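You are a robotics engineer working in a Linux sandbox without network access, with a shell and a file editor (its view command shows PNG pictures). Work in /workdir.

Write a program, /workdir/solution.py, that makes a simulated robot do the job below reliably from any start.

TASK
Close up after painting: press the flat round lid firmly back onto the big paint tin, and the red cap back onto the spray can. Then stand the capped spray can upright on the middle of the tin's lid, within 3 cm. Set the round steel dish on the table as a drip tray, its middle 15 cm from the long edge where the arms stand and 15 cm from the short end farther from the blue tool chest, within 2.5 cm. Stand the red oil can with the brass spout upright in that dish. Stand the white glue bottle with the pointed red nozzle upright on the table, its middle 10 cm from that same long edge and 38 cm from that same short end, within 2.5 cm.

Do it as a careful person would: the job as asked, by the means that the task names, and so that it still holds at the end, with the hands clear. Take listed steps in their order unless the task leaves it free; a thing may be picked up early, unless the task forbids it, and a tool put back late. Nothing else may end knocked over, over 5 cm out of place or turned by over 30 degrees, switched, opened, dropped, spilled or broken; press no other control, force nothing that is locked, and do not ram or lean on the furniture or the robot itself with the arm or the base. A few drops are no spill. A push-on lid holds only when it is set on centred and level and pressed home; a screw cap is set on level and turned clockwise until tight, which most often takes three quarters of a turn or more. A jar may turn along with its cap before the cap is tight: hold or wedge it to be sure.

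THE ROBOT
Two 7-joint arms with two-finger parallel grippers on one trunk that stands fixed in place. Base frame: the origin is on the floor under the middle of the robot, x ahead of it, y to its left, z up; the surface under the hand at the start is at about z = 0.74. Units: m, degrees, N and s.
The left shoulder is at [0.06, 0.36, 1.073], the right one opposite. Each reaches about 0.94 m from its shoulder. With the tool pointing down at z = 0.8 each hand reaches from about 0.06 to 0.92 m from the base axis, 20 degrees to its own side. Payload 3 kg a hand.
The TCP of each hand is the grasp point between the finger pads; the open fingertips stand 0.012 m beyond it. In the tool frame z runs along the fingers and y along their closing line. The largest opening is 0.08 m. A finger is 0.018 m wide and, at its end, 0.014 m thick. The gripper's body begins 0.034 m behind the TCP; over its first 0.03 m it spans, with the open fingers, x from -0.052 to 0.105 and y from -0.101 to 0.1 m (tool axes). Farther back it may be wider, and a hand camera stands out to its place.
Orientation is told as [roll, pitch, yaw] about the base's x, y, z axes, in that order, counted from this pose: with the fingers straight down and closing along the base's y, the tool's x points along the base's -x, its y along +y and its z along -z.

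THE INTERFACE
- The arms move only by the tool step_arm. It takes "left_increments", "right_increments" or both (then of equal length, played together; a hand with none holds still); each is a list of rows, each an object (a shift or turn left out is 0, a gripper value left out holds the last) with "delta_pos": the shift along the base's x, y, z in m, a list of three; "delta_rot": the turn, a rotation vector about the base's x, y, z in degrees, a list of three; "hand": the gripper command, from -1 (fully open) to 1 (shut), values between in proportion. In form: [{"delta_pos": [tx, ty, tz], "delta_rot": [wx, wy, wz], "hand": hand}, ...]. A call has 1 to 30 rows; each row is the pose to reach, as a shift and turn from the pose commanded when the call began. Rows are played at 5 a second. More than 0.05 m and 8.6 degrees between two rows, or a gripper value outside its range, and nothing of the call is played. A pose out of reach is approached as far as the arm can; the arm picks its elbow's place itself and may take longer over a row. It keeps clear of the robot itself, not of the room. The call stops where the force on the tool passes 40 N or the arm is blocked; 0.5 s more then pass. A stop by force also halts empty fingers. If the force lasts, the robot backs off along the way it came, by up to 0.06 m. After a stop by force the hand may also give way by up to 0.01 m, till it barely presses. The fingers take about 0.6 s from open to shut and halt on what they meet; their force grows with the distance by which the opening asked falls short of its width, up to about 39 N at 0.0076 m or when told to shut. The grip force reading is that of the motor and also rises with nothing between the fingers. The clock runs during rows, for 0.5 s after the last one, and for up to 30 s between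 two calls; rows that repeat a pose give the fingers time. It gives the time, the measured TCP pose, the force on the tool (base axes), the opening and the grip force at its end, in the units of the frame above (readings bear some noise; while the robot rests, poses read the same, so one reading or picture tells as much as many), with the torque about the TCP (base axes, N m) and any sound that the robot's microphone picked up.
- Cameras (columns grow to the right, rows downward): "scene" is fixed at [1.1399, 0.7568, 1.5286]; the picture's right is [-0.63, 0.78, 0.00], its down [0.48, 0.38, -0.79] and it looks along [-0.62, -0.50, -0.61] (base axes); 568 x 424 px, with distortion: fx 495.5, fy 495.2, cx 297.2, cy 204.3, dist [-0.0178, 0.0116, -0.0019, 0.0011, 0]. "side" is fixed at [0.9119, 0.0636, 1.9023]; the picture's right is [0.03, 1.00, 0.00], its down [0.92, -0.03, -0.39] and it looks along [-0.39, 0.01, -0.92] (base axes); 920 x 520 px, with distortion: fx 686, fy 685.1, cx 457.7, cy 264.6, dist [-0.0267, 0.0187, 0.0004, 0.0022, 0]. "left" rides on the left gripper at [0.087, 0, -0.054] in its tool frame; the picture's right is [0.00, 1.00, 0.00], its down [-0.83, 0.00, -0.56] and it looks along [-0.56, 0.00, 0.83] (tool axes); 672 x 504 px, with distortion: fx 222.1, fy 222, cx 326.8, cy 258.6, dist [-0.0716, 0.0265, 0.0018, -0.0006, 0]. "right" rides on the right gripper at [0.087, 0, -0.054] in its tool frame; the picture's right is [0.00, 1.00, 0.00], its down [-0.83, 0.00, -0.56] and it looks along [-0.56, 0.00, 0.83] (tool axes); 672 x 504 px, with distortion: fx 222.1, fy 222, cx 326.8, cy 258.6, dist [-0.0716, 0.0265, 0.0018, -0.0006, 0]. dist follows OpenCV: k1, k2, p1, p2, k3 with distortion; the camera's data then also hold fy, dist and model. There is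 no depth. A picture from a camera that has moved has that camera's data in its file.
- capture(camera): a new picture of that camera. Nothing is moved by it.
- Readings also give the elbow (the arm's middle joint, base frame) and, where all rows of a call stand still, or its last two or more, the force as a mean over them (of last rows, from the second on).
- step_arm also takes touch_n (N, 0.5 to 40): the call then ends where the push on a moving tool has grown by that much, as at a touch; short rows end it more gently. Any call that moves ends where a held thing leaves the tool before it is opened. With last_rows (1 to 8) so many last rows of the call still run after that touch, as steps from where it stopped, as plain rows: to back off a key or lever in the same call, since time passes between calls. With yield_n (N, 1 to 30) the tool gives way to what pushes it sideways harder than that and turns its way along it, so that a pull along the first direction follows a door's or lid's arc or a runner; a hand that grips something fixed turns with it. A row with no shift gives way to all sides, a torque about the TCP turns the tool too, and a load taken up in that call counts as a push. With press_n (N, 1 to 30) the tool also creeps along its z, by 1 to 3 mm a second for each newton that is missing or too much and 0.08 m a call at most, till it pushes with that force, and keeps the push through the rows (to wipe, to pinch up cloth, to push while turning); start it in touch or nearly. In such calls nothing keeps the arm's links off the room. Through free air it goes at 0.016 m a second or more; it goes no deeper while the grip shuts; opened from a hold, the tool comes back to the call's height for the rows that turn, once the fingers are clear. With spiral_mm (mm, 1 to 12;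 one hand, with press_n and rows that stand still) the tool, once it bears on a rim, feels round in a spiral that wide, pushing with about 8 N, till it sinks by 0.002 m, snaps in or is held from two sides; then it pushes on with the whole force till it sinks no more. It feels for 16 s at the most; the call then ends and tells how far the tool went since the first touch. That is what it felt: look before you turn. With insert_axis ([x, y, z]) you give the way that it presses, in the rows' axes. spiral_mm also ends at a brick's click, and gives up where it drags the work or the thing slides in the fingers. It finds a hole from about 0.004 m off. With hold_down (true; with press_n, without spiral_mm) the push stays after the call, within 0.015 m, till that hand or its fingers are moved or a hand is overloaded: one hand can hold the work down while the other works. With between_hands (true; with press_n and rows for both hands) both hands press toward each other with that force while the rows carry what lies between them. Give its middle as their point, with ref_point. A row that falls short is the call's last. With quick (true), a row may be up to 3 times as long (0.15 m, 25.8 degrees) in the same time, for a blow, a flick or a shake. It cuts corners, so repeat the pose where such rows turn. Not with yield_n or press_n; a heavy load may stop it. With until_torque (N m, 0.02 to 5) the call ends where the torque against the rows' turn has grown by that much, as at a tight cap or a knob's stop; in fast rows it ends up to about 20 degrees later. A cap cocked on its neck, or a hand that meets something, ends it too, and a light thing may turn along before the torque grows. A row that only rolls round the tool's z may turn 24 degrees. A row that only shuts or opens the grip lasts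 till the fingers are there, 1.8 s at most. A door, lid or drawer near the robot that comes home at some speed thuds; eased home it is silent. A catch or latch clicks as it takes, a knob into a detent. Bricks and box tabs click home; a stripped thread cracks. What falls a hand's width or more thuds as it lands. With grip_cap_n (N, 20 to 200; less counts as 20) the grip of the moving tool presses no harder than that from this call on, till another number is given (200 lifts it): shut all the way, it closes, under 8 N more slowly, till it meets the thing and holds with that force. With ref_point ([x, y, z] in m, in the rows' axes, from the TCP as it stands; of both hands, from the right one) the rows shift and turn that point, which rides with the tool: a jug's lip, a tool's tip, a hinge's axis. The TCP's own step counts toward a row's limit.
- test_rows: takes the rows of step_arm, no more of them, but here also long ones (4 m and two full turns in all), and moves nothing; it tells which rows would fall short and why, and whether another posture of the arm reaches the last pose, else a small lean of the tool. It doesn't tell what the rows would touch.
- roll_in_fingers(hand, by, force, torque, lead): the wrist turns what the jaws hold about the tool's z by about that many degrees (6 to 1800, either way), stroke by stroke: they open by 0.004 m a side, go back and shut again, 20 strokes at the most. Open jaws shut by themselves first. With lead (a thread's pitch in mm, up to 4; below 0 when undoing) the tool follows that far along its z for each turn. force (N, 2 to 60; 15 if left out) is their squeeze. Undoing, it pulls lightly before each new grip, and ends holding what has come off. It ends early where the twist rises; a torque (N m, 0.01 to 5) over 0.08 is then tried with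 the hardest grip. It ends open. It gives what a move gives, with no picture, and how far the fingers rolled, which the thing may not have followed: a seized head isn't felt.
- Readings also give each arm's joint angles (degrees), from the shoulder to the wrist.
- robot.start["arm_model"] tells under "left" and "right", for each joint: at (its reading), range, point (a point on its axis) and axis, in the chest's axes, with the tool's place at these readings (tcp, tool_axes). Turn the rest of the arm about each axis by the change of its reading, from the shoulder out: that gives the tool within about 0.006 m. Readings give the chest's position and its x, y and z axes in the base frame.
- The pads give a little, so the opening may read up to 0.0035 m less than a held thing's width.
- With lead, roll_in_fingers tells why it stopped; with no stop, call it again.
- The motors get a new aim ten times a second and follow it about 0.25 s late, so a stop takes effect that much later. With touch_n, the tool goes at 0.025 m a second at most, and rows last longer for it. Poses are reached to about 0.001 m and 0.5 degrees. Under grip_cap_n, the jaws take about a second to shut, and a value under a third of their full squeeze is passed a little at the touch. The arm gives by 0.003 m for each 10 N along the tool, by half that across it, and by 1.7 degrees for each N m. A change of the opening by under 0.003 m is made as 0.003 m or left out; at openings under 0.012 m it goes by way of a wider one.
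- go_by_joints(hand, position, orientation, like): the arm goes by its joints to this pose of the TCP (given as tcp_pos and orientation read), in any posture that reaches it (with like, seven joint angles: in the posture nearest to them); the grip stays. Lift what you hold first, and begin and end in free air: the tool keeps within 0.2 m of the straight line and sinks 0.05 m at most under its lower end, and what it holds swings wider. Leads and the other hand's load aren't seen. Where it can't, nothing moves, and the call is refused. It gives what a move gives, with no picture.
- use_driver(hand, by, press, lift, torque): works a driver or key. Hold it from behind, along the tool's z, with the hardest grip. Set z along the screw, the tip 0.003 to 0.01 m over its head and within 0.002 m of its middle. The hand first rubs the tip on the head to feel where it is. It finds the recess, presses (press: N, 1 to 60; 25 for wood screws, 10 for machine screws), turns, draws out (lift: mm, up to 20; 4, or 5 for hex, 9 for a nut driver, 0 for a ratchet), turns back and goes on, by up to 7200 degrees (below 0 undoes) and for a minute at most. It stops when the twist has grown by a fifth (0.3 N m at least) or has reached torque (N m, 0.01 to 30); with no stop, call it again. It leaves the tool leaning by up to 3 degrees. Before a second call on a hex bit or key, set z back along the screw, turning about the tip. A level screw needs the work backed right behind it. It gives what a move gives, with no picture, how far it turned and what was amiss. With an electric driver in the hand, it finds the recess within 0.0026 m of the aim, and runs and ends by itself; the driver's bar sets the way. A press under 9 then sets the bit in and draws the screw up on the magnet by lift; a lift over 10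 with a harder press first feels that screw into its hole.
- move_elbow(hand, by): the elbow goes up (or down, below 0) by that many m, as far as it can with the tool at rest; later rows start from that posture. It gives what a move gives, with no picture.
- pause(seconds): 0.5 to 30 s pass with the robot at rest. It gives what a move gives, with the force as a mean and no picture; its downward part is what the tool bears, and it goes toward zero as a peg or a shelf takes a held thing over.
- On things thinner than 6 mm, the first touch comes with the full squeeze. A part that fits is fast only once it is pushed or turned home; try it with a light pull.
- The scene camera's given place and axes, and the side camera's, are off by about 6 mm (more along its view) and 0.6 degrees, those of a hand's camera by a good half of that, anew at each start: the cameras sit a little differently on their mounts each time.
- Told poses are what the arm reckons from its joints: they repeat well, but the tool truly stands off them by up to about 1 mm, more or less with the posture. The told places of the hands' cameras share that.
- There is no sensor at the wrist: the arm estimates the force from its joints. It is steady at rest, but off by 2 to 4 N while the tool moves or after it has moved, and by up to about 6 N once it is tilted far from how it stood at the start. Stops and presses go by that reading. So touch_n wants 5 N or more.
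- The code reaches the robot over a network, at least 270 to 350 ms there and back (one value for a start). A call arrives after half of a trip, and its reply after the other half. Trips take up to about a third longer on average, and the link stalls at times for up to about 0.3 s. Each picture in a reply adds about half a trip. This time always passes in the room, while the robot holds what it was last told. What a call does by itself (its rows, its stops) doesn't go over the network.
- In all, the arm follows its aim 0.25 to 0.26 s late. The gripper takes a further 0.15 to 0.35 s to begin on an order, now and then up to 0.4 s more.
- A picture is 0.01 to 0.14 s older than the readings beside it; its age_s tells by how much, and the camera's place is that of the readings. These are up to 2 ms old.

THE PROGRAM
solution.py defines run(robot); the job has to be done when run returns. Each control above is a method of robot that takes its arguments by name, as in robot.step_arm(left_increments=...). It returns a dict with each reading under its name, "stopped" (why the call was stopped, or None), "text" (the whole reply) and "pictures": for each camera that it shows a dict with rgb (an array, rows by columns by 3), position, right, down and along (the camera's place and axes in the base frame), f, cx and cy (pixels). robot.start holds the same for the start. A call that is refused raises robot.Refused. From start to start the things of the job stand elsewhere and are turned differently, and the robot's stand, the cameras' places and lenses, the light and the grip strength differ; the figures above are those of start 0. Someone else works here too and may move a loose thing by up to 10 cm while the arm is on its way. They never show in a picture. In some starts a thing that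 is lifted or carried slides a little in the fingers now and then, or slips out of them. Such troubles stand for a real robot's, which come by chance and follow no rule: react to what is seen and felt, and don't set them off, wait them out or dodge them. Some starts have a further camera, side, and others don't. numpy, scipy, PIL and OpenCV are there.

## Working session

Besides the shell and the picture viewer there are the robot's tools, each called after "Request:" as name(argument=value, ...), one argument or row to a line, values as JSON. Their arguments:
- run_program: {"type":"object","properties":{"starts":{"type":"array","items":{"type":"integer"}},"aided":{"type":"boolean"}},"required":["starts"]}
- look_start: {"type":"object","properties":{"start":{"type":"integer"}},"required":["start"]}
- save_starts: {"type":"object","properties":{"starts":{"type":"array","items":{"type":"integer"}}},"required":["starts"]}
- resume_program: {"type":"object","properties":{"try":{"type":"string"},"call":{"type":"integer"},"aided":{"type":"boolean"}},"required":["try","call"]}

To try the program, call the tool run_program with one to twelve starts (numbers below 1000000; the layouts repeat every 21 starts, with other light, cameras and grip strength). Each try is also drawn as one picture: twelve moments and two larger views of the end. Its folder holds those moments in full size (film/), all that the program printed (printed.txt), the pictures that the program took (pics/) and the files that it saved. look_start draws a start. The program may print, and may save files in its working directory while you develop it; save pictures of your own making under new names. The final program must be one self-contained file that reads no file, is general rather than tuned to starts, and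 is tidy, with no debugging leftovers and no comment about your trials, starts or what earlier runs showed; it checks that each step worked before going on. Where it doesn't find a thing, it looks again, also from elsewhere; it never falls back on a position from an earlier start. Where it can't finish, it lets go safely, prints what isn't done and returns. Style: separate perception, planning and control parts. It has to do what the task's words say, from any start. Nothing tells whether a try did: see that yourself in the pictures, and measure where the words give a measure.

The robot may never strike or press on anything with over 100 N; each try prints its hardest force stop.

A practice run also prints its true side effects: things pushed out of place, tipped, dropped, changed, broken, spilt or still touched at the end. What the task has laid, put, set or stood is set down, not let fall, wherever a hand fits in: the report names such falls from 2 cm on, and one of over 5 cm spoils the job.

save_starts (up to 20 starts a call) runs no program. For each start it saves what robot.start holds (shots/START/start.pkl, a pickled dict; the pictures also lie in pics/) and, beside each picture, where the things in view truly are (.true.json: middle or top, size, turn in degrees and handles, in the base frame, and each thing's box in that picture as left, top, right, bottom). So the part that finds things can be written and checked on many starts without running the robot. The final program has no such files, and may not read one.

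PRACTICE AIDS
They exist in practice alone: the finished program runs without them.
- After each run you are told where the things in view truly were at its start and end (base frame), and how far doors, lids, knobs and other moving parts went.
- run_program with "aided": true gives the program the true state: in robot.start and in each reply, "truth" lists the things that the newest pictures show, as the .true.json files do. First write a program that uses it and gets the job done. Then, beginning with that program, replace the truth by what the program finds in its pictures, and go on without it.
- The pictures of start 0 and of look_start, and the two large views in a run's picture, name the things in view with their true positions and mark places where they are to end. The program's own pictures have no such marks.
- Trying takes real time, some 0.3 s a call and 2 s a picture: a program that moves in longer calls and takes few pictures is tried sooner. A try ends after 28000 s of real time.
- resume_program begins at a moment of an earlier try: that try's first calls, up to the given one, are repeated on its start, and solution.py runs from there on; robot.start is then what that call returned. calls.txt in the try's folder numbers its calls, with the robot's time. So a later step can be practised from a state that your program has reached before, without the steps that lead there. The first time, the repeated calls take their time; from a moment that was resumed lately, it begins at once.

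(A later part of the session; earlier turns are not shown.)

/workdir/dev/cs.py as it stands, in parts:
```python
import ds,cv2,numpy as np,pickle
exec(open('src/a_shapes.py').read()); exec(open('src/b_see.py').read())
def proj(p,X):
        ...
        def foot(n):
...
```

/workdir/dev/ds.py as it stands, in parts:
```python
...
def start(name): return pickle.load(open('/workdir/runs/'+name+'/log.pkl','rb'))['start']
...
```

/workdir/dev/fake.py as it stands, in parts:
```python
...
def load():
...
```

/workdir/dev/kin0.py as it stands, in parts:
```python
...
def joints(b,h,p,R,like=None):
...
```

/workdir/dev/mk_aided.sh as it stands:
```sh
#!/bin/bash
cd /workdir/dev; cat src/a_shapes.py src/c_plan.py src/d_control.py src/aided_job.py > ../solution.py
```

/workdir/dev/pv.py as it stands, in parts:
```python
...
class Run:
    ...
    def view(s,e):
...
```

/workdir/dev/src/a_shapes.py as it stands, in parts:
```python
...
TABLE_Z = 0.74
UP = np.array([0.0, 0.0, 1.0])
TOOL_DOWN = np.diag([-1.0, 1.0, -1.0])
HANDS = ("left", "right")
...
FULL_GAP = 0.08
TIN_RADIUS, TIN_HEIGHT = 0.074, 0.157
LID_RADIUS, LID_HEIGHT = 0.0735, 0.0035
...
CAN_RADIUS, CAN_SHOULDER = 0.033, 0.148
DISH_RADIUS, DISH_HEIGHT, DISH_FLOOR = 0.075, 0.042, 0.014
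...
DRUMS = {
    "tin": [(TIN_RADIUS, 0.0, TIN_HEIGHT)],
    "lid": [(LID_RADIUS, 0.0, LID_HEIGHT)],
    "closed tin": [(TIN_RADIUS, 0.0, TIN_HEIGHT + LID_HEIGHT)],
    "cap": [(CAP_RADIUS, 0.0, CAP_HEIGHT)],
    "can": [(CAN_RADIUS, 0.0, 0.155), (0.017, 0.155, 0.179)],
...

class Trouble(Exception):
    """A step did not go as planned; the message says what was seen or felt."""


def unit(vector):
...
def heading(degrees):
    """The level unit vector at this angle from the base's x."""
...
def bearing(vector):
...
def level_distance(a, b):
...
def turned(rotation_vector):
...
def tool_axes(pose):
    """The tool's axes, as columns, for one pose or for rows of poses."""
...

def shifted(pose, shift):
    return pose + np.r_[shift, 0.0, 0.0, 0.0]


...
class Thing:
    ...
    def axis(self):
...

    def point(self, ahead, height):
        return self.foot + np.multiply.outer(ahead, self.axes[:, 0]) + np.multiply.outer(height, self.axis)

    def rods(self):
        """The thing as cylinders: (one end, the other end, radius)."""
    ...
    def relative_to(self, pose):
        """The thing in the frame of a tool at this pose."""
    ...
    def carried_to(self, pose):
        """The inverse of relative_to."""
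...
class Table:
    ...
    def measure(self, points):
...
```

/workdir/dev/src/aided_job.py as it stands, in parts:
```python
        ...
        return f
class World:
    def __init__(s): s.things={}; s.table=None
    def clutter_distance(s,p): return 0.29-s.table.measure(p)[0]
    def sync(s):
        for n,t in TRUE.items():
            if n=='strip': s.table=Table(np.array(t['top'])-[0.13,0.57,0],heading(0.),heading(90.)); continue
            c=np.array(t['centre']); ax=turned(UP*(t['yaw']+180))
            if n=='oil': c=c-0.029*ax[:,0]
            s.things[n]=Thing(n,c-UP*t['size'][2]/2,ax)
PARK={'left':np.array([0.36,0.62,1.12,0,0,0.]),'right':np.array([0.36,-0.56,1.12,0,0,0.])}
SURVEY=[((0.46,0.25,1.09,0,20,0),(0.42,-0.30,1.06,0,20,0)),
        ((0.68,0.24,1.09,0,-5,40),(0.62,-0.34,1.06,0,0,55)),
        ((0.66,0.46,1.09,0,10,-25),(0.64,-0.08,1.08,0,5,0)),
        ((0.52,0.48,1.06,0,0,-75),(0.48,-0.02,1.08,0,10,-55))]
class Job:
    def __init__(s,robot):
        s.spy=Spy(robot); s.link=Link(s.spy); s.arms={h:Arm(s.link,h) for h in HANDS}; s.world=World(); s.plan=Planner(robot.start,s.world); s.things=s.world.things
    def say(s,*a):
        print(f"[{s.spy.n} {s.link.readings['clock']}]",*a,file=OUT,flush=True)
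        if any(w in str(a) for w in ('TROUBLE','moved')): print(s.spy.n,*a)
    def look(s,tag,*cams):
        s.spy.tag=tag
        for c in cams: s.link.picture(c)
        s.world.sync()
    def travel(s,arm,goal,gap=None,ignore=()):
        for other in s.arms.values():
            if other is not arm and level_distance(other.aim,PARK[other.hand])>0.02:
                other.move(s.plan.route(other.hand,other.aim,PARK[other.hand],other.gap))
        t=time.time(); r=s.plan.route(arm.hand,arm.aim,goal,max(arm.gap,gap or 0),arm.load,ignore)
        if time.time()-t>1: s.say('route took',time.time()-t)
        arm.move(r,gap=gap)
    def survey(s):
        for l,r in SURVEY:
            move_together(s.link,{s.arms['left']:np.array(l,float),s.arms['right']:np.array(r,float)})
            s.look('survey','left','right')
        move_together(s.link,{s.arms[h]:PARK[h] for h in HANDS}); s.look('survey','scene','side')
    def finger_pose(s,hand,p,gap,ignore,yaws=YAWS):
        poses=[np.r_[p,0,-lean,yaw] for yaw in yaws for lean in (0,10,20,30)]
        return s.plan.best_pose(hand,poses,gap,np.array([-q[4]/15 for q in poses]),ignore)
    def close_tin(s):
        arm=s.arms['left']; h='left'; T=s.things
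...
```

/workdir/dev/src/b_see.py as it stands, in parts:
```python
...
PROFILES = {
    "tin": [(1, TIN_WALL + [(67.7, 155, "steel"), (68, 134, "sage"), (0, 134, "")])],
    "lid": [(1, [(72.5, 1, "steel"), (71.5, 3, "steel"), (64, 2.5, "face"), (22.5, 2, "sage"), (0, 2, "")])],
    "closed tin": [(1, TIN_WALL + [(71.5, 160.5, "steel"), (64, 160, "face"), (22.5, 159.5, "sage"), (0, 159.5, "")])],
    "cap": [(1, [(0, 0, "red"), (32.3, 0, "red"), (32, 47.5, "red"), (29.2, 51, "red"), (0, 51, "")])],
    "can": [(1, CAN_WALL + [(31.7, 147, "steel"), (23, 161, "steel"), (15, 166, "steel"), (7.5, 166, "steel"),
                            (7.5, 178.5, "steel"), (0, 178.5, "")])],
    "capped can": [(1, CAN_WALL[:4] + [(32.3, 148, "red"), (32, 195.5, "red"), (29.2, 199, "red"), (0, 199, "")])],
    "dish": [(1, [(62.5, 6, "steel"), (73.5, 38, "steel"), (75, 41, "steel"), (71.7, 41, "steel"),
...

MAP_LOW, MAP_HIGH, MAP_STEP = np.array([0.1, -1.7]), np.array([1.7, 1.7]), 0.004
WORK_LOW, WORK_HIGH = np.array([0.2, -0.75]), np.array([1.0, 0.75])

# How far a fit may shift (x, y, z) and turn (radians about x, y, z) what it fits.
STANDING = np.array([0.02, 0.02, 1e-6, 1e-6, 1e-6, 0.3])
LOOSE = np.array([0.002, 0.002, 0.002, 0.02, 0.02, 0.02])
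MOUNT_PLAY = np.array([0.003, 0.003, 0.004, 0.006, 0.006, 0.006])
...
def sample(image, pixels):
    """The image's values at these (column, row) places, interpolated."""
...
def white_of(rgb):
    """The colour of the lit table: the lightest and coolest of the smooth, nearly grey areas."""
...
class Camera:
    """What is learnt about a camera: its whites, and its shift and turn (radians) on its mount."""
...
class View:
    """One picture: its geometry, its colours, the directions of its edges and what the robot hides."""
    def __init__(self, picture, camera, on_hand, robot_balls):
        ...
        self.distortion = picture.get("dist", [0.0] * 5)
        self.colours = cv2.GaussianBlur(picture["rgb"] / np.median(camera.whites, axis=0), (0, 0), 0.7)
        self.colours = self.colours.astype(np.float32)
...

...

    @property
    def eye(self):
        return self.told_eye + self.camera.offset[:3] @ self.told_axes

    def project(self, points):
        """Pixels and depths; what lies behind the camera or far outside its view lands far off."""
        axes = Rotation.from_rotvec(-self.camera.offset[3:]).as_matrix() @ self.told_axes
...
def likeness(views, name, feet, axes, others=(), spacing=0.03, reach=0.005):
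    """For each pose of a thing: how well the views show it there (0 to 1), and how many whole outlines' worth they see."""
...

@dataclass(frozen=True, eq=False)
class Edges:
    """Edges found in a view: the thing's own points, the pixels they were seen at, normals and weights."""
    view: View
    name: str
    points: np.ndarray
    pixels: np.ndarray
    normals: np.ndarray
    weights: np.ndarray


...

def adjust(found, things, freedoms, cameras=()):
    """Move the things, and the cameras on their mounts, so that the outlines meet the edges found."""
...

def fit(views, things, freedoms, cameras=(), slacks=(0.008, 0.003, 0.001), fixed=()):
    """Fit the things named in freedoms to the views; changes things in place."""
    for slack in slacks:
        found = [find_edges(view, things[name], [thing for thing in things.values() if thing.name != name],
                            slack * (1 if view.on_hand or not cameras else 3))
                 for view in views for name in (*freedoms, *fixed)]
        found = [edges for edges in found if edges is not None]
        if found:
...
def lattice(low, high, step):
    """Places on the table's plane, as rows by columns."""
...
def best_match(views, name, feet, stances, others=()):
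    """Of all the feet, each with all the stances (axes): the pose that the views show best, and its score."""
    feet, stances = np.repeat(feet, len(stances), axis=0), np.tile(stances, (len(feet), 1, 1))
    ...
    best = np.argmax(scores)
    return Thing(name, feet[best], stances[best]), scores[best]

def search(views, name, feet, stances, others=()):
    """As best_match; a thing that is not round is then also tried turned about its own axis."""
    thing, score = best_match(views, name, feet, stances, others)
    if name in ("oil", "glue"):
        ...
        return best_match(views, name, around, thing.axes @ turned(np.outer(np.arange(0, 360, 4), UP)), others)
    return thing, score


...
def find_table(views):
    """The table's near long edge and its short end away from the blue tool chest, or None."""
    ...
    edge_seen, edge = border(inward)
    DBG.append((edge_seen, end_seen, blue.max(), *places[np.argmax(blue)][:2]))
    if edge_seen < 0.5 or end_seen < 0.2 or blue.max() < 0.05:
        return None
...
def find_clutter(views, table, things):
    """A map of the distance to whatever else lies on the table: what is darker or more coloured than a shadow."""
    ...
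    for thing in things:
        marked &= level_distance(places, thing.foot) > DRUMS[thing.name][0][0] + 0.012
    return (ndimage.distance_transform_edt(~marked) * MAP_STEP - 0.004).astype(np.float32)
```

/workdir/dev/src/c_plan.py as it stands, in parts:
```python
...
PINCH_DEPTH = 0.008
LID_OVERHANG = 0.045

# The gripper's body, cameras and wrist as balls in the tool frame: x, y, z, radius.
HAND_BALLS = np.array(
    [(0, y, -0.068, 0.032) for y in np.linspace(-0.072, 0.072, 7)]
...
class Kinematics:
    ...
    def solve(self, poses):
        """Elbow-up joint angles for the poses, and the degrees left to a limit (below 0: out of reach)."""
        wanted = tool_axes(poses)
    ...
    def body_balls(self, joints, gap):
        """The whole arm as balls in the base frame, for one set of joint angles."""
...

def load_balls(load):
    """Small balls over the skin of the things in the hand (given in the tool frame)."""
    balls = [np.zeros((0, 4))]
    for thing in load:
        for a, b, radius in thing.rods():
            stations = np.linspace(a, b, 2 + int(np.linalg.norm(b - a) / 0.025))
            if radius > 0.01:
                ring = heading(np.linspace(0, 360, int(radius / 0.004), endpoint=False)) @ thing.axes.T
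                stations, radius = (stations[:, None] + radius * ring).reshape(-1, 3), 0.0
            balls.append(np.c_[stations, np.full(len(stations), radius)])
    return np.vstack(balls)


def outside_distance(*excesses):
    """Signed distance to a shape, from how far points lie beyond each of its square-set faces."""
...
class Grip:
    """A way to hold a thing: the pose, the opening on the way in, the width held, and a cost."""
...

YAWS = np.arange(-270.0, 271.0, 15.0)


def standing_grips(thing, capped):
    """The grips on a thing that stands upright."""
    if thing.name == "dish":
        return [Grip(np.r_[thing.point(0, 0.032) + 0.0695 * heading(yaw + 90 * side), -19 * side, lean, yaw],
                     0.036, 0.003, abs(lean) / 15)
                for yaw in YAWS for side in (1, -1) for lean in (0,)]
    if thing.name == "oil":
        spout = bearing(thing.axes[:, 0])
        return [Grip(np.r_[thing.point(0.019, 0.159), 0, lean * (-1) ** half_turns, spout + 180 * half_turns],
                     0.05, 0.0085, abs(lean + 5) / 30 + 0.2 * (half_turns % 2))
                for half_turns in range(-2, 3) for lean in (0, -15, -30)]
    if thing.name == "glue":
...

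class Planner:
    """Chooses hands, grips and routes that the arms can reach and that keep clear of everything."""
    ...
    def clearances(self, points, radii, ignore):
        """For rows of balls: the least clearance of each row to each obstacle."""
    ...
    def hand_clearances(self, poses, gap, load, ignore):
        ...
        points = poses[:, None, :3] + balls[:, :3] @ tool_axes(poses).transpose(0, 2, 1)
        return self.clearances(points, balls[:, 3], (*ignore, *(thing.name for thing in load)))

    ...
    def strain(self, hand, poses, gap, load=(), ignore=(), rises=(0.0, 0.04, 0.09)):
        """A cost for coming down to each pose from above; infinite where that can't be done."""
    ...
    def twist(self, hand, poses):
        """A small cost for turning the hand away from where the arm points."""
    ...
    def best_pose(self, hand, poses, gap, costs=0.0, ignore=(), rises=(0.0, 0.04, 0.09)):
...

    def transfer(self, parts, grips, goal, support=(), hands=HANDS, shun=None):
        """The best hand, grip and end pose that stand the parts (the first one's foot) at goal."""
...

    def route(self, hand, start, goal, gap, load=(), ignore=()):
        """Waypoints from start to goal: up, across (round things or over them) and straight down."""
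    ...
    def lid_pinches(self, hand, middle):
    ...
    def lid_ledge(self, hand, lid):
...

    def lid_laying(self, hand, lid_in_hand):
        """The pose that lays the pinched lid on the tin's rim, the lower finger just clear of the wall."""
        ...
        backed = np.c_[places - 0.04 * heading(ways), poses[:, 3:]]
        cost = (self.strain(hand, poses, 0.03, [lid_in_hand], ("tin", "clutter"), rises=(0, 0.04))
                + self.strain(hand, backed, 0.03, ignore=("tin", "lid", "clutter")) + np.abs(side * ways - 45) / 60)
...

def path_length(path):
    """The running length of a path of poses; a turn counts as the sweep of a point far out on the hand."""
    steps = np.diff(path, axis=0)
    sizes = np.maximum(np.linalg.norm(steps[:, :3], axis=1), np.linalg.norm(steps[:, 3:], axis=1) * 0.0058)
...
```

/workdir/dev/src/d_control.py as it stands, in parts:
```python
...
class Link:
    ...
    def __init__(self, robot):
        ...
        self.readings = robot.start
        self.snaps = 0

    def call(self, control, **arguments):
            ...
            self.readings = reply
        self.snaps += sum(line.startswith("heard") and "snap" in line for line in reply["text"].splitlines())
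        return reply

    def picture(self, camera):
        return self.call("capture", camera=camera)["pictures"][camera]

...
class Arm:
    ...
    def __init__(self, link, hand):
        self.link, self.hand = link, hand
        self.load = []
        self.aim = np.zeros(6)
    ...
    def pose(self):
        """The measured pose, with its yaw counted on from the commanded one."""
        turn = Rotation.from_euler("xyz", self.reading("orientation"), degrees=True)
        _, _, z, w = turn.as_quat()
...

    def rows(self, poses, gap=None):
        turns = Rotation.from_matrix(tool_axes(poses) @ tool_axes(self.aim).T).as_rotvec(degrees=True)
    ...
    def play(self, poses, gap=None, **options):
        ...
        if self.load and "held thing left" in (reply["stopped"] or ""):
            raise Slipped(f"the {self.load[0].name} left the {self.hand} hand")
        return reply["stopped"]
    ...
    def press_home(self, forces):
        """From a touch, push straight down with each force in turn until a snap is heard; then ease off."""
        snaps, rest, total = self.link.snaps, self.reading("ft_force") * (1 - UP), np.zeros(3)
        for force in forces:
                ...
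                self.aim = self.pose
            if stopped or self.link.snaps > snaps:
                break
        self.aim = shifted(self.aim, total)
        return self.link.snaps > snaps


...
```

```bash
cd /workdir/dev; cp -r src src_aided; python3 - <<'E'
def sub(s,a,b,n=1):
    assert a in s,a
    return s.replace(a,b)
# ---------------- shapes
s=open('src/a_shapes.py').read()
s=sub(s,'''

class Trouble(Exception):''','''# What the task puts on what: the support, the height of the seat on it, and the seat's radius.
SEATS = {
    "lid": ("tin", TIN_HEIGHT - 0.001, 0.07),
    "cap": ("can", CAN_SHOULDER, 0.01),
    "capped can": ("closed tin", TIN_HEIGHT + LID_HEIGHT, 0.07),
    "oil": ("dish", DISH_FLOOR, 0.03),
}


class Trouble(Exception):''')
s=sub(s,'''def shifted(pose, shift):
    return pose + np.r_[shift, 0.0, 0.0, 0.0]
''','''def pose_of(position, axes, near_yaw):
    """The inverse of tool_axes; of the yaws a full turn apart, the one nearest to near_yaw."""
    turn = Rotation.from_matrix(axes @ TOOL_DOWN)
    _, _, z, w = turn.as_quat()
    yaw = near_yaw + (2 * np.degrees(np.arctan2(z, w)) - near_yaw + 180) % 360 - 180
    lean = (Rotation.from_euler("z", -yaw, degrees=True) * turn).as_rotvec(degrees=True)
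    return np.r_[position, lean[:2], yaw]


def shifted(pose, shift):
    return pose + np.r_[shift, 0.0, 0.0, 0.0]


def swung(pose, pivot, rotation_vector):
    turn = turned(rotation_vector)
    return pose_of(pivot + turn @ (pose[:3] - pivot), turn @ tool_axes(pose), pose[5])
''')
s=sub(s,'''    def point(self, ahead''','''    @property
    def righting(self):
        """The rotation vector that stands the thing upright."""
        return unit(np.cross(self.axis, UP)) * self.tilt

    def point(self, ahead''')
s=sub(s,'''@dataclass(frozen=True, eq=False)
class Thing:''','''def radius_of(name):
    return DRUMS[name][0][0]


@dataclass(frozen=True, eq=False)
class Thing:''')
open('src/a_shapes.py','w').write(s)

# ---------------- perception
s=open('src/b_see.py').read()
s=sub(s,"    DBG.append((edge_seen, end_seen, blue.max(), *places[np.argmax(blue)][:2]))\n","")
s=sub(s,"edge_seen < 0.5 or end_seen < 0.2","edge_seen < 0.4 or end_seen < 0.15")
s=sub(s,"DRUMS[thing.name][0][0] + 0.012","radius_of(thing.name) + 0.012")
s=sub(s,'''        self.colours = cv2.GaussianBlur(picture''','''        camera.whites.append(white_of(picture["rgb"]))
        self.colours = cv2.GaussianBlur(picture''')
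s=sub(s,'''
MAP_LOW,''','''# The least likeness that counts as seeing a thing.
FAIR_LIKENESS = {"tin": 0.36, "lid": 0.45, "closed tin": 0.36, "cap": 0.55, "can": 0.33, "capped can": 0.42,
                 "dish": 0.42, "oil": 0.35, "glue": 0.33}

MAP_LOW,''')
s+='''

class World:
    """What is known about the table and the things on it."""

    def __init__(self):
        self.things, self.table, self.clutter = {}, None, None
        self.lost = {}

    def thing(self, name):
        if name not in self.things:
            raise Trouble(f"there is no {name} in sight")
        return self.things[name]

    def others(self, name):
        return [thing for thing in self.things.values() if thing.name != name]

    def lose(self, name):
        """Forget where a thing is, but note where it was last."""
        self.lost[name] = self.things.pop(name).foot

    def join(self, whole, body, cover):
        self.things[whole] = replace(self.things.pop(body), name=whole)
        del self.things[cover]

    def seat(self, name):
        """Where the foot of this thing belongs on its support."""
        support, height, _ = SEATS[name]
        return self.thing(support).point(0, height)

    def clutter_distance(self, points):
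        return sample(self.clutter, (points[..., 1::-1] - MAP_LOW[::-1]) / MAP_STEP)

    def discover(self, views):
        """Find the table and the things, and tune the cameras by them. Returns whether all were found."""
        self.things.clear()
        self.table = find_table(views)
        if self.table is None:
            return False
        middle = self.table.place(0.3, 0.5)
        for name in ("lid", "tin", "oil", "can", "glue", "cap", "dish"):
            self.things[name] = search(views, name, self.standing_places(name, middle, 0.75, 0.008), [np.eye(3)])
        fit(views, self.things, dict.fromkeys(self.things, STANDING), list(dict.fromkeys(view.camera for view in views)))
        self.lost = {name: middle for name, thing in self.things.items() if self.rate(views, thing)[0] < 1}
        for name in self.lost:
            del self.things[name]
        self.table = find_table(views) or self.table
        self.clutter = find_clutter(views, self.table, self.things.values())
        return not self.lost

    def table_places(self, middle, radius, step):
        places = lattice(middle - radius, middle + radius, step).reshape(-1, 3)
        return places[(np.minimum(*self.table.measure(places)) > 0) & (places[:, 0] < REACH)]

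    def standing_places(self, name, middle, radius, step):
        """Where near middle a thing could stand: on a free part of the table, or on its support."""
        feet = self.table_places(middle, radius, step)
        for other in self.others(name):
            apart = level_distance(feet, other.foot)
            support, height, seat_radius = SEATS.get(name, (None, 0, 0))
            seated = (apart < seat_radius) & (other.name == support)
            feet[seated, 2] = other.foot[2] + height
            if other.foot[2] < TABLE_Z + 0.005:
                feet = feet[seated | (apart > radius_of(name) + radius_of(other.name) - 0.02)]
        return feet

    def rate(self, views, thing):
        """How well the views show the thing (1 or more: it is there), and how much of it they see."""
        score, sight = likeness(views, thing.name, thing.foot[None], thing.axes[None], self.others(thing.name), 0.008, 0.004)
        return score[0] / FAIR_LIKENESS[thing.name], sight[0]

    def refined(self, views, guess, freedom=None):
        """The guess fitted to the views, and its rating."""
        things = {**self.things, guess.name: guess}
        fit(views, things, {guess.name: freedom or (STANDING if guess.tilt < 1 else LOOSE)})
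        return things[guess.name], self.rate(views, things[guess.name])[0]

    def adopt(self, options):
        """Believe the best rated of the options, if it is good enough; the first one has the benefit of the doubt."""
        thing, rating = max(options, key=lambda option: option[1] + 0.15 * (option is options[0]))
        if rating >= 1:
            self.things[thing.name] = thing
            self.lost.pop(thing.name, None)
        return rating >= 1

    def standing_near(self, views, name, middle, radius):
        feet = self.standing_places(name, middle, radius, 0.006)
        return self.refined(views, search(views, name, feet, [np.eye(3)], self.others(name)))

    def refresh(self, views, focus, held=None):
        """Measure the things in focus anew, and follow any other that has been moved. Returns those in focus not seen."""
        unseen = []
        for name in sorted(self.things.keys() - {held}, key=lambda name: (name not in focus, name)):
            thing = self.things[name]
            rating, sight = self.rate(views, thing)
            if name in focus or (rating < 1 and sight > 0.6):
                stay = self.refined(views, thing) if name in focus else (thing, rating)
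                if not self.adopt([stay, self.standing_near(views, name, thing.foot, 0.14)]) and name in focus:
                    unseen.append(name)
        return unseen

    def refresh_held(self, views, name, pose):
        """Measure how a thing sits in the fingers of the tool at this pose."""
        thing, pivot_axis = self.things[name], tool_axes(pose)[:, 1]
        in_hand = thing.relative_to(pose)
        swings = [in_hand.carried_to(swung(pose, pose[:3], angle * pivot_axis)) for angle in range(-60, 61, 3)]
        likeliest = max(swings, key=lambda guess: self.rate(views, guess)[0])
        self.adopt([self.refined(views, guess, LOOSE) for guess in (thing, likeliest)])

    def seek(self, views, name, radius):
        """Look for a lost thing around where it was last, standing or fallen. Returns whether it was found."""
        middle = self.lost[name]
        options = [self.standing_near(views, name, middle, radius)]
        if options[0][1] < 1.3 and name not in ("tin", "closed tin", "lid", "dish"):
            feet = self.table_places(middle, radius, 0.01) + radius_of(name) * PROFILES[name][0][0] * UP
            stances = turned(np.outer(np.arange(0, 360, 10), UP)) @ turned([90, 0, 0])
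            options.append(self.refined(views, search(views, name, feet, stances)))
        return self.adopt(options)
'''
s=sub(s,"WORK_LOW, WORK_HIGH = np.array([0.2, -0.75]), np.array([1.0, 0.75])","REACH = 1.0")
s=sub(s,"STANDING = np.array([0.02, 0.02, 1e-6, 1e-6, 1e-6, 0.3])","STANDING = (0.02, 0.02, 1e-6, 1e-6, 1e-6, 0.3)")
s=sub(s,"LOOSE = np.array([0.002, 0.002, 0.002, 0.02, 0.02, 0.02])","LOOSE = (0.002, 0.002, 0.002, 0.02, 0.02, 0.02)")
s=sub(s,"slacks=(0.008, 0.003, 0.001), fixed=()):","):").replace("cameras=(), ):","cameras=()):")
s=sub(s,"for slack in slacks:","for slack in (0.008, 0.004, 0.002, 0.001):")
s=sub(s,"for name in (*freedoms, *fixed)]","for name in freedoms]")
s=sub(s,'the pose that the views show best, and its score."""','the pose that the views show best."""')
s=sub(s,"return Thing(name, feet[best], stances[best]), scores[best]","return Thing(name, feet[best], stances[best])")
s=sub(s,"thing, score = best_match(","thing = best_match(")
s=sub(s,"    return thing, score\n","    return thing\n")
open('src/b_see.py','w').write(s+'\n\n')

# ---------------- planning
s=open('src/c_plan.py').read()
s=sub(s,"LID_OVERHANG = 0.045","LID_OVERHANG = 0.047")
a=s.index('def load_balls'); b=s.index('def outside_distance')
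s=s[:a]+'''def load_balls(load):
    """Small balls over the skin of the thing in the hand, if any (given in the tool frame)."""
    balls = [np.zeros((0, 4))]
    for a, b, radius in load.rods() if load else ():
        stations = np.linspace(a, b, 2 + int(np.linalg.norm(b - a) / 0.025))
        if radius > 0.01:
            ring = heading(np.linspace(0, 360, int(radius / 0.004), endpoint=False)) @ load.axes.T
            stations, radius = (stations[:, None] + radius * ring).reshape(-1, 3), 0.0
        balls.append(np.c_[stations, np.full(len(stations), radius)])
    return np.vstack(balls)


'''+s[b:]
a=s.index('YAWS = '); b=s.index('class Planner')
s=s[:a]+'''def grips_on(thing):
    """The ways to hold a thing: the dish by its wall, the oil can by its spout, the rest across the axis."""
    if thing.name == "dish":
        return [Grip(np.r_[thing.point(0, 0.032) + 0.0695 * heading(yaw + 90 * side), -19 * side, 0, yaw], 0.036, 0.003)
                for yaw in YAWS for side in (1, -1)]
    if thing.name == "oil" and thing.tilt < 15:
        spout = bearing(thing.axes[:, 0])
        return [Grip(np.r_[thing.point(0.019, 0.159), 0, lean * (-1) ** half_turns, spout + 180 * half_turns],
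                     0.05, 0.0085, abs(lean + 5) / 30 + 0.2 * (half_turns % 2))
                for half_turns in range(-2, 3) for lean in (0, -15, -30)]
    grips = []
    width, holds = HOLDS[thing.name]
    for slant, height, short, cost in holds:
        if thing.tilt < 5:
            turns = [(0, -slant, yaw) for yaw in YAWS]
        else:
            turns = [(0, (thing.tilt - slant) * (-1) ** half_turns, bearing(thing.axis) + 180 * half_turns)
                     for half_turns in range(-2, 3)]
        for pose in (np.r_[thing.point(0, height), turn] for turn in turns):
            grips.append(Grip(shifted(pose, -short * tool_axes(pose)[:, 2]), min(width + 0.04, FULL_GAP), width, cost))
    return grips


def raising(thing, pose):
    """Waypoints that tip a held thing upright over the edge of its foot, and lift it a little."""
    pivot = thing.foot + radius_of(thing.name) * unit(np.cross(thing.axis, thing.righting))
    return [shifted(swung(pose, pivot, share * thing.righting), 0.01 * share * UP) for share in np.linspace(0, 1, 7)]


def placing(pose, load, foot):
    """The pose, turned as little as may be from this one, in which the load stands upright at foot."""
    pose = swung(pose, pose[:3], load.carried_to(pose).righting)
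    return shifted(pose, foot - load.carried_to(pose).foot)


'''+s[b:]
s=sub(s,'''
# The gripper's body''','''YAWS = np.arange(-270.0, 271.0, 15.0)

# Holds across a thing's axis: the width, and for each hold the fingers' slant from the axis, the
# height on the axis, how far short of the axis the TCP stays so that the palm is clear, and a cost.
CAP_HOLDS = [(0, 0.027, 0, 0), (12, 0.03, 0, 0.8), (24, 0.033, 0, 1.6), (36, 0.037, 0, 2.4), (50, 0.036, 0.004, 4)]
HOLDS = {
    "cap": (0.065, CAP_HOLDS),
    "capped can": (0.065, [(slant, CAN_SHOULDER + height, short, cost) for slant, height, short, cost in CAP_HOLDS]),
    "can": (0.065, [(50, 0.141, 0, 0), (60, 0.141, 0, 0.3)]),
    "glue": (0.029, [(38, 0.1405, 0, 0.1), (48, 0.1405, 0, 0.3), (60, 0.1405, 0, 0.7)]),
    "oil": (0.04, [(60, 0.105, 0, 0)]),
}

# The gripper's body''')
s=sub(s,"return self.clearances(points, balls[:, 3], (*ignore, *(thing.name for thing in load)))","return self.clearances(points, balls[:, 3], (*ignore, load and load.name))")
s=sub(s,"(*ignore, *(thing.name for thing in load)))","(*ignore, load and load.name))")
s=s.replace("load=()","load=None")
a=s.index('    def transfer('); b=s.index('    def route(')
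s=s[:a]+'''    def best_place(self, hand, pose, load, opening, goal):
        """The cost and the best pose with which to stand the load, now held at pose, at the goal."""
        turns = np.arange(-180.0, 181.0, 15.0)
        places = placing(pose, load, goal.foot) + np.outer(turns, [0, 0, 0, 0, 0, 1])
        places[:, :3] = goal.foot - tool_axes(places) @ load.foot
        cost = (self.strain(hand, places, opening, load, ("table", goal.support))
                + self.twist(hand, places) + np.abs(turns) / 200)
        if goal.shun is not None:
            cost += np.maximum(0, tool_axes(places) @ load.axes[:, 0] @ unit(goal.shun - goal.foot) - 0.3) * 2
        return cost.min(), places[np.argmin(cost)]

    def transfer(self, thing, goal):
        """The best hand, grip and end pose that stand the thing at the goal, or None."""
        grips = grips_on(thing)
        picks = np.array([grip.pose for grip in grips])
        ignore = (thing.name, "table" if thing.tilt < 45 else "clutter")
        best, best_cost = None, np.inf
        for hand in HANDS:
            costs = (self.strain(hand, picks, grips[0].opening, ignore=ignore) + self.twist(hand, picks)
                     + [grip.cost for grip in grips] + level_distance(goal.foot, self.arms[hand].shoulder))
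            for index in np.argsort(costs)[:60]:
                if costs[index] >= best_cost:
                    break
                grip = grips[index]
                cost, place = self.best_place(hand, grip.pose, thing.relative_to(grip.pose), grip.opening, goal)
                if costs[index] + cost < best_cost:
                    best, best_cost = Transfer(hand, grip, place), costs[index] + cost
        return best

'''+s[b:]
s=sub(s,'''@dataclass(frozen=True, eq=False)
class Transfer:''','''@dataclass(frozen=True, eq=False)
class Goal:
    """Where a thing is to stand, on what, and a place that its spout should not point at."""
    foot: np.ndarray
    support: str = "table"
    shun: np.ndarray = None


@dataclass(frozen=True, eq=False)
class Transfer:''')
s=sub(s,"[lid_in_hand]","lid_in_hand")
s=sub(s,'''

def path_length(path):''','''
    def spare_place(self, thing, keep_free):
        """The nearest roomy place on the table for a thing that has to wait."""
        places = self.world.table_places(thing.foot, 0.5, 0.02)
        room = np.min([self.floor_room(places, (thing.name,)), np.minimum(*self.world.table.measure(places)) + 0.05,
                       *(level_distance(places, place) - DISH_RADIUS for place in keep_free)], axis=0)
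        crowding = np.maximum(0, radius_of(thing.name) + 0.08 - room)
        return Goal(places[np.argmin(level_distance(places, thing.foot) + 10 * crowding)])


def path_length(path):''')
open('src/c_plan.py','w').write(s)

# ---------------- control
s=open('src/d_control.py').read()
s=sub(s,"        self.snaps = 0\n","        self.sounds = []\n")
s=sub(s,'''        self.snaps += sum(line.startswith("heard") and "snap" in line for line in reply["text"].splitlines())
        return reply
''','''        self.sounds += [line for line in reply["text"].splitlines() if line.startswith("heard")]
        return reply

    def heard(self, sound):
        return any(sound in line for line in self.sounds)
''')
s=s.replace("self.load = []","self.load = None")
a=s.index('        turn = Rotation.from_euler("xyz"'); b=s.index('    def rows(')
s=s[:a]+'''        turn = Rotation.from_euler("xyz", self.reading("orientation"), degrees=True).as_matrix()
        return pose_of(self.reading("tcp_pos"), turn @ TOOL_DOWN, self.aim[5])

'''+s[b:]
s=sub(s,"self.load[0].name","self.load.name")
s=sub(s,"snaps, rest, total = self.link.snaps, self","rest, total = self")
s=sub(s,"if stopped or self.link.snaps > snaps:",'if stopped or self.link.heard("snap"):')
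s=sub(s,"        return self.link.snaps > snaps\n",'''
    def raise_elbow(self):
        self.settle([self.aim], self.link.call("move_elbow", hand=self.hand, by=0.15))

    def take_posture(self, joints):
        """Stay at this pose, but with the joints as near to these as may be."""
        self.settle([self.aim], self.link.call("go_by_joints", hand=self.hand, position=self.aim[:3].tolist(),
                                               orientation=self.reading("orientation").tolist(), like=joints.tolist()))
''')
open('src/d_control.py','w').write(s)
E
cat > src/e_job.py <<'E'
# ======================================================================================
# The job
# ======================================================================================

# The steps in their order, by the thing that each one moves.
STEPS = {
    "lid": "press the lid onto the paint tin",
    "cap": "press the cap onto the spray can",
    "capped can": "stand the capped spray can on the tin's lid",
    "dish": "set the dish in its place",
    "oil": "stand the oil can in the dish",
    "glue": "stand the glue bottle in its place",
}
CLOSED_BY = {"lid": "closed tin", "cap": "capped can"}
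TABLE_PLACES = {"dish": (0.15, 0.15), "glue": (0.10, 0.38)}
NEAR_ENOUGH = {"capped can": 0.02, "dish": 0.013, "oil": 0.022, "glue": 0.013}
MAX_ATTEMPTS = 6
HOVER = 0.08

PARK = {"left": np.array([0.43, 0.76, 1.14, 0, 0, 0]), "right": np.array([0.43, -0.76, 1.14, 0, 0, 0])}
# Pairs of poses, left and right, from which the hands' cameras see the table from all sides.
SURVEY = np.array([((0.46, 0.25, 1.09, 0, 20, 0), (0.42, -0.30, 1.06, 0, 20, 0)),
                   ((0.68, 0.24, 1.09, 0, -5, 40), (0.62, -0.34, 1.06, 0, 0, 55)),
                   ((0.66, 0.46, 1.09, 0, 10, -25), (0.64, -0.08, 1.08, 0, 5, 0)),
                   ((0.52, 0.48, 1.06, 0, 0, -75), (0.48, -0.02, 1.08, 0, 10, -55))])


class Job:
    """Takes the steps in their order, checks each one, and takes again whatever has not worked."""

    def __init__(self, robot):
        self.link = Link(robot)
        self.world = World()
        self.planner = Planner(robot.start, self.world)
        self.arms = {hand: Arm(self.link, hand) for hand in HANDS}
        self.cameras = {name: Camera() for name in (*HANDS, *robot.start["pictures"])}
        self.fixed_cameras = [name for name in self.cameras if name not in HANDS]
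        self.grip = None

    # ---- The order of work ----

    def do(self):
        self.survey()
        attempts = dict.fromkeys(STEPS, 0)
        for _ in range(3):
            while name := next((name for name in self.undone() if attempts[name] < MAX_ATTEMPTS), None):
                attempts[name] += 1
                self.attempt(self.take_step, name)
            if self.attempt(self.inspect) and not self.undone():
                return

    def attempt(self, action, *arguments):
        try:
            self.find_lost_things()
            action(*arguments)
            return True
        except Trouble as trouble:
            print(f"Trouble: {trouble}")
            self.recover(trouble)
            return False

    def goal(self, name):
        if name in TABLE_PLACES:
            return Goal(self.world.table.place(*TABLE_PLACES[name]))
        return Goal(self.world.seat(name), SEATS[name][0], self.goal("glue").foot if name == "oil" else None)

    def is_done(self, name):
        things = self.world.things
        if name in CLOSED_BY:
            return CLOSED_BY[name] in things or CLOSED_BY[name] in self.world.lost
        if name not in things or (name in SEATS and SEATS[name][0] not in things) or self.holder(name):
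            return False
        return things[name].tilt < 5 and np.linalg.norm(things[name].foot - self.goal(name).foot) < NEAR_ENOUGH[name]

    def undone(self):
        return [name for name in STEPS if not self.is_done(name)]

    def holder(self, name):
        return next((arm for arm in self.arms.values() if arm.load and arm.load.name == name), None)

    def take_step(self, name):
        if not self.holder(name):
            self.empty_hands()
        if name == "lid":
            self.close_tin()
        elif name == "cap":
            self.cap_can()
        elif not self.is_done(name):
            self.leave(self.bring(name, lambda: self.goal(name)))

    def inspect(self):
        """Take the hands clear and see that everything is still where it was left."""
        self.empty_hands()
        self.park()
        self.watch(None, *self.world.things)

    def recover(self, trouble):
        for arm in self.arms.values():
            if arm.load and (isinstance(trouble, Slipped) or not self.grip.holds(arm.gap)):
                self.note_fall(arm)

    def note_fall(self, arm):
        name, place = arm.load.name, arm.load.carried_to(arm.pose).foot
        arm.release(self.grip.opening)
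        self.link.call("pause", seconds=2)
        del self.world.things[name]
        parts = ("can", "cap") if name == "capped can" and self.link.heard("pop") else (name,)
        self.world.lost.update(dict.fromkeys(parts, place))

    # ---- Looking ----

    def look(self, *cameras):
        robot = np.vstack([self.planner.arms[hand].body_balls(np.radians(arm.reading("joint angles")), arm.gap)
                           for hand, arm in self.arms.items()])
        return [View(self.link.picture(name), self.cameras[name], name in HANDS, robot) for name in cameras]

    def survey(self):
        """Look the table over, and again from other poses while something is missing."""
        views = []
        for rise, turn in ((0, 0), (0.06, 30), (0.06, -30)):
            for poses in SURVEY + [0, 0, rise, 0, 0, turn]:
                move_together(self.link, dict(zip(self.arms.values(), poses)))
                views += self.look(*HANDS)
            move_together(self.link, {arm: PARK[hand] for hand, arm in self.arms.items()})
            views += self.look(*self.fixed_cameras)
            if self.world.discover(views):
                break
        if self.world.table is None:
            raise Trouble("the table's edges or the blue tool chest were not found")

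    def watch(self, arm, *focus):
        """Look with this arm's camera and the fixed ones, and bring what is known up to date."""
        views = self.look(*([arm.hand] if arm else []), *self.fixed_cameras)
        held = arm.load.name if arm and arm.load else None
        if held:
            self.world.things[held] = arm.load.carried_to(arm.pose)
        if held in focus:
            self.world.refresh_held(views, held, arm.pose)
            arm.load = self.world.things[held].relative_to(arm.pose)
        unseen = self.world.refresh(views, focus, held)
        for name in unseen:
            self.world.lose(name)
        if unseen:
            raise Trouble(f"not where it was: the {', the '.join(unseen)}")

    def look_round(self, place):
        """Views of a place from several sides, taken with the nearest free hand."""
        arm = min((arm for arm in self.arms.values() if not arm.load),
                  key=lambda arm: level_distance(place, self.planner.arms[arm.hand].shoulder))
        views = []
        for pose in self.planner.lookouts(arm.hand, place):
            with contextlib.suppress(Trouble):
                self.travel(arm, pose, FULL_GAP)
                views += self.look(arm.hand)
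        self.park()
        return views + self.look(*self.fixed_cameras)

    def find_lost_things(self):
        for name, place in list(self.world.lost.items()):
            nearest = min(HANDS, key=lambda hand: level_distance(self.arms[hand].aim, place))
            if not self.world.seek(self.look(nearest, *self.fixed_cameras), name, 0.25):
                views = self.look_round(place)
                if not any(self.world.seek(views, name, radius) for radius in (0.25, 0.75)):
                    print(f"The {name} is nowhere to be seen.")
                    del self.world.lost[name]

    # ---- Getting about ----

    def park(self, but=None):
        for hand, arm in self.arms.items():
            if arm is not but and level_distance(arm.aim, PARK[hand]) > 0.02:
                self.mend_posture(arm)
                arm.move(self.planner.route(hand, arm.aim, PARK[hand], arm.gap, arm.load))

    def mend_posture(self, arm):
        """Keep the elbow up, as the planner takes it to be."""
        wanted = np.degrees(self.planner.arms[arm.hand].solve(arm.aim[None])[0][0])
        if np.abs(arm.reading("joint angles") - wanted)[:3].max() > 25:
            if not arm.load and level_distance(arm.aim, PARK[arm.hand]) < 0.02:
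                arm.take_posture(wanted)
            else:
                arm.raise_elbow()

    def travel(self, arm, pose, gap=None, ignore=()):
        self.park(but=arm)
        self.mend_posture(arm)
        arm.move(self.planner.route(arm.hand, arm.aim, pose, max(arm.gap, gap or 0), arm.load, ignore), gap=gap)

    # ---- Picking up and setting down ----

    def close_on(self, arm, thing, grip):
        arm.set_gap(0)
        if not grip.holds(arm.gap):
            gap = arm.gap
            arm.set_gap(grip.opening)
            raise Trouble(f"the fingers shut to {1000 * gap:.0f} mm, which is no hold on the {thing.name}")
        arm.load, self.grip = thing.relative_to(arm.pose), grip

    def pick(self, name, goal):
        """Take hold of a thing in a way that suits its goal. Returns the arm."""
        for _ in range(4):
            transfer = self.planner.transfer(self.world.thing(name), goal())
            if transfer is None:
                raise Trouble(f"no hand has room to move the {name}")
            arm, planned = self.arms[transfer.hand], transfer.grip.pose
            self.travel(arm, shifted(planned, HOVER * UP), transfer.grip.opening)
            self.watch(arm, name)
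            thing = self.world.thing(name)
            grip = min(grips_on(thing), key=lambda grip: pose_distance(grip.pose, planned))
            if pose_distance(grip.pose, planned) < 0.025 and level_distance(grip.pose, planned) < 0.008:
                break
        else:
            raise Trouble(f"the {name} does not stay in one place")
        arm.move([shifted(grip.pose, rise * UP) for rise in (HOVER, HOVER / 2)], STEADY)
        if arm.feel(grip.pose, 0.005) and pose_distance(arm.aim, grip.pose) > 0.008:
            arm.shift(HOVER / 2 * UP)
            raise Trouble(f"the hand met something on its way down to the {name}")
        self.close_on(arm, thing, grip)
        if thing.tilt > 5:
            arm.move(raising(thing, arm.aim), STEADY)
        return arm

    def bring(self, name, goal):
        """Carry a thing to its goal, which may move meanwhile, and lower it till it rests. Returns the arm."""
        arm = self.holder(name) or self.pick(name, goal)
        hover = 0.055 if goal().support in ("can", "dish") else 0.03
        for _ in range(4):
            cost, planned = self.planner.best_place(arm.hand, arm.aim, arm.load, self.grip.opening, goal())
            if not np.isfinite(cost):
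                self.set_aside(name)
                raise Trouble(f"the {arm.hand} hand has no room to set the {name} down")
            self.travel(arm, shifted(planned, hover * UP))
            undone = self.undone()
            self.watch(arm, name, goal().support)
            if self.undone() != undone:
                raise Trouble("something that was in its place has been moved")
            place = placing(planned, arm.load, goal().foot)
            if level_distance(place, planned) < 0.015:
                break
        else:
            raise Trouble(f"the place for the {name} keeps changing")
        arm.move([shifted(place, rise * UP) for rise in (hover, hover - 0.012)], GENTLE)
        if not arm.feel(shifted(place, -0.015 * UP), 0.003) or arm.aim[2] > place[2] + 0.015:
            arm.move(shifted(place, hover * UP), GENTLE)
            raise Trouble(f"the {name} did not come to rest at the height of its place")
        return arm

    def let_go(self, arm):
        """Open the fingers on a thing that stands, and draw the hand up."""
        thing = arm.load.carried_to(arm.pose)
        self.world.note_standing(thing)
        arm.release(self.grip.opening)
        arm.shift(HOVER * UP, STEADY)

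    def leave(self, arm):
        name = arm.load.name
        self.let_go(arm)
        self.watch(arm, name)

    def set_aside(self, name):
        spare = self.planner.spare_place(self.world.thing(name), [self.goal(name).foot for name in TABLE_PLACES])
        self.leave(self.bring(name, lambda: spare))

    def empty_hands(self):
        for arm in self.arms.values():
            if arm.load and arm.load.name == "lid":
                self.lay_lid(arm, self.grip.pose)
            elif arm.load:
                self.set_aside(arm.load.name)

    # ---- The cap ----

    def cap_can(self):
        if self.world.thing("can").tilt > 5:
            self.empty_hands()
            self.set_aside("can")
        arm = self.bring("cap", lambda: self.goal("cap"))
        self.link.sounds.clear()
        for force in (22, 30):
            if not self.link.heard("snap"):
                arm.bear_down(force, 1.6)
        if not self.link.heard("snap"):
            arm.shift(0.06 * UP, GENTLE)
            raise Trouble("the cap did not snap on")
        self.let_go(arm)
        self.world.join("capped can", "can", "cap")

    # ---- The lid ----

    def close_tin(self):
        """The lid is too flat to grip where it lies: slide it over the table's edge and pinch it there."""
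        arm = self.arms["left" if self.world.table.along[1] > 0 else "right"]
        if not arm.load and level_distance(self.world.thing("lid").foot, self.world.seat("lid")) > TIN_RADIUS:
            self.drag_lid(arm)
            self.pinch_lid(arm)
        if arm.load:
            self.carry_lid(arm)
        self.press_lid(arm)

    def fingertip_pose(self, arm, place, gap, ignore):
        """A pose with the fingertips just over a place."""
        poses = np.array([np.r_[place + 0.024 * UP, 0, -lean, yaw] for yaw in YAWS for lean in (0, 10, 20, 30)])
        return self.planner.best_pose(arm.hand, poses, gap, -poses[:, 4] / 15, ignore)

    def drag_lid(self, arm):
        gap, ignore = 0.04, ("lid", "table")
        self.travel(arm, shifted(self.fingertip_pose(arm, self.world.thing("lid").foot, gap, ignore), HOVER * UP), gap)
        path = None
        for _ in range(8):
            self.watch(arm, "lid")
            lid, table = self.world.thing("lid"), self.world.table
            near = path is not None and level_distance(lid.foot, path[-1]) < 0.04
            path = path[-1:] if near else self.planner.lid_ledge(arm.hand, lid)
            slide = (path[0] - lid.foot) * (1 - UP)
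            if len(path) == 1 and abs(slide @ table.inward) < 0.005 and abs(slide @ table.along) < 0.03:
                return
            lead = min(0.03, 0.1 * np.linalg.norm(slide)) * unit(slide) + 0.01 * table.inward
            pose = self.fingertip_pose(arm, lid.foot + lead, gap, ignore)
            self.travel(arm, pose, gap, ("lid",))
            arm.feel(shifted(pose, -0.016 * UP), 0.003)
            arm.bear_down(10, 0.6, slide + 0.15 * (slide @ table.along) * table.along, GENTLE)
            self.world.things["lid"] = replace(lid, foot=lid.foot + 0.9 * slide)
            arm.shift(0.09 * UP)
        raise Trouble("the lid did not slide to the table's edge")

    def pinch_lid(self, arm):
        lid = self.world.thing("lid")
        pinch = self.planner.best_pose(arm.hand, self.planner.lid_pinches(arm.hand, lid.foot), 0.03,
                                       np.array([0, 0, 0.2]), ("lid", "table"), (0, 0.1, 0.2))
        ahead = tool_axes(pinch)[:, 2]
        self.travel(arm, shifted(pinch, -0.055 * ahead), 0.03)
        self.watch(None)
        if level_distance(self.world.thing("lid").foot, lid.foot) > 0.01:
            raise Trouble("the lid has been moved")
        arm.move(shifted(pinch, -0.026 * ahead), GENTLE)
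        arm.feel(pinch, 0.005)
        try:
            self.close_on(arm, lid, Grip(pinch, 0.025, LID_HEIGHT))
        except Trouble:
            arm.shift(-0.055 * ahead, GENTLE)
            raise

    def carry_lid(self, arm):
        for _ in range(4):
            self.travel(arm, shifted(self.planner.lid_laying(arm.hand, arm.load), 0.03 * UP))
            tin = self.world.thing("tin")
            self.watch(arm)
            if self.world.thing("tin") is tin:
                self.link.sounds.clear()
                return self.lay_lid(arm, shifted(arm.aim, -0.03 * UP))
        raise Trouble("the tin does not stay in one place")

    def lay_lid(self, arm, pose):
        self.travel(arm, shifted(pose, 0.008 * UP))
        arm.feel(shifted(pose, 0.0005 * UP))
        self.world.note_standing(arm.load.carried_to(arm.pose))
        arm.release(self.grip.opening)
        arm.shift(-0.035 * tool_axes(pose)[:, 2], GENTLE)

    def press_lid(self, arm):
        """With shut fingers, slide the lid into its seat on the tin and press it home."""
        for _ in range(6):
            seat = self.world.seat("lid")
            pose = self.fingertip_pose(arm, seat + LID_HEIGHT * UP, 0, ("lid", "tin"))
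            self.travel(arm, shifted(pose, 0.07 * UP), 0)
            self.watch(arm, "lid")
            slide = (seat - self.world.thing("lid").foot) * (1 - UP)
            if level_distance(seat, self.world.seat("lid")) > 0:
                continue
            if np.linalg.norm(slide) > TIN_RADIUS:
                raise Trouble("the lid is not on the tin")
            if np.linalg.norm(slide) < 0.003 or self.link.heard("snap"):
                break
            behind = shifted(pose, -slide - 0.04 * unit(slide))
            arm.move([shifted(behind, 0.02 * UP), behind])
            arm.feel(shifted(behind, -0.02 * UP))
            arm.bear_down(8, 0.6, slide)
            self.world.things["lid"] = Thing("lid", seat)
            arm.shift(0.015 * UP)
        arm.move(pose)
        arm.feel(shifted(pose, -0.02 * UP))
        arm.press_home((15, 25, 30, 33, 35, 37))
        arm.shift(HOVER * UP)
        if not self.link.heard("snap"):
            self.world.refresh(self.look_round(seat), ("tin", "lid"))
            raise Trouble("the lid did not snap home")
        self.world.join("closed tin", "tin", "lid")


def run(robot):
    job = Job(robot)
    try:
        job.do()
    except Trouble as trouble:
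        print(f"Trouble: {trouble}")
    for name in job.undone():
        print(f"Not done: {STEPS[name]}.")
E
grep -n "def rod_distance" src/*.py
```

```text
src/c_plan.py:123:def rod_distance(points, a, b, radius):
```

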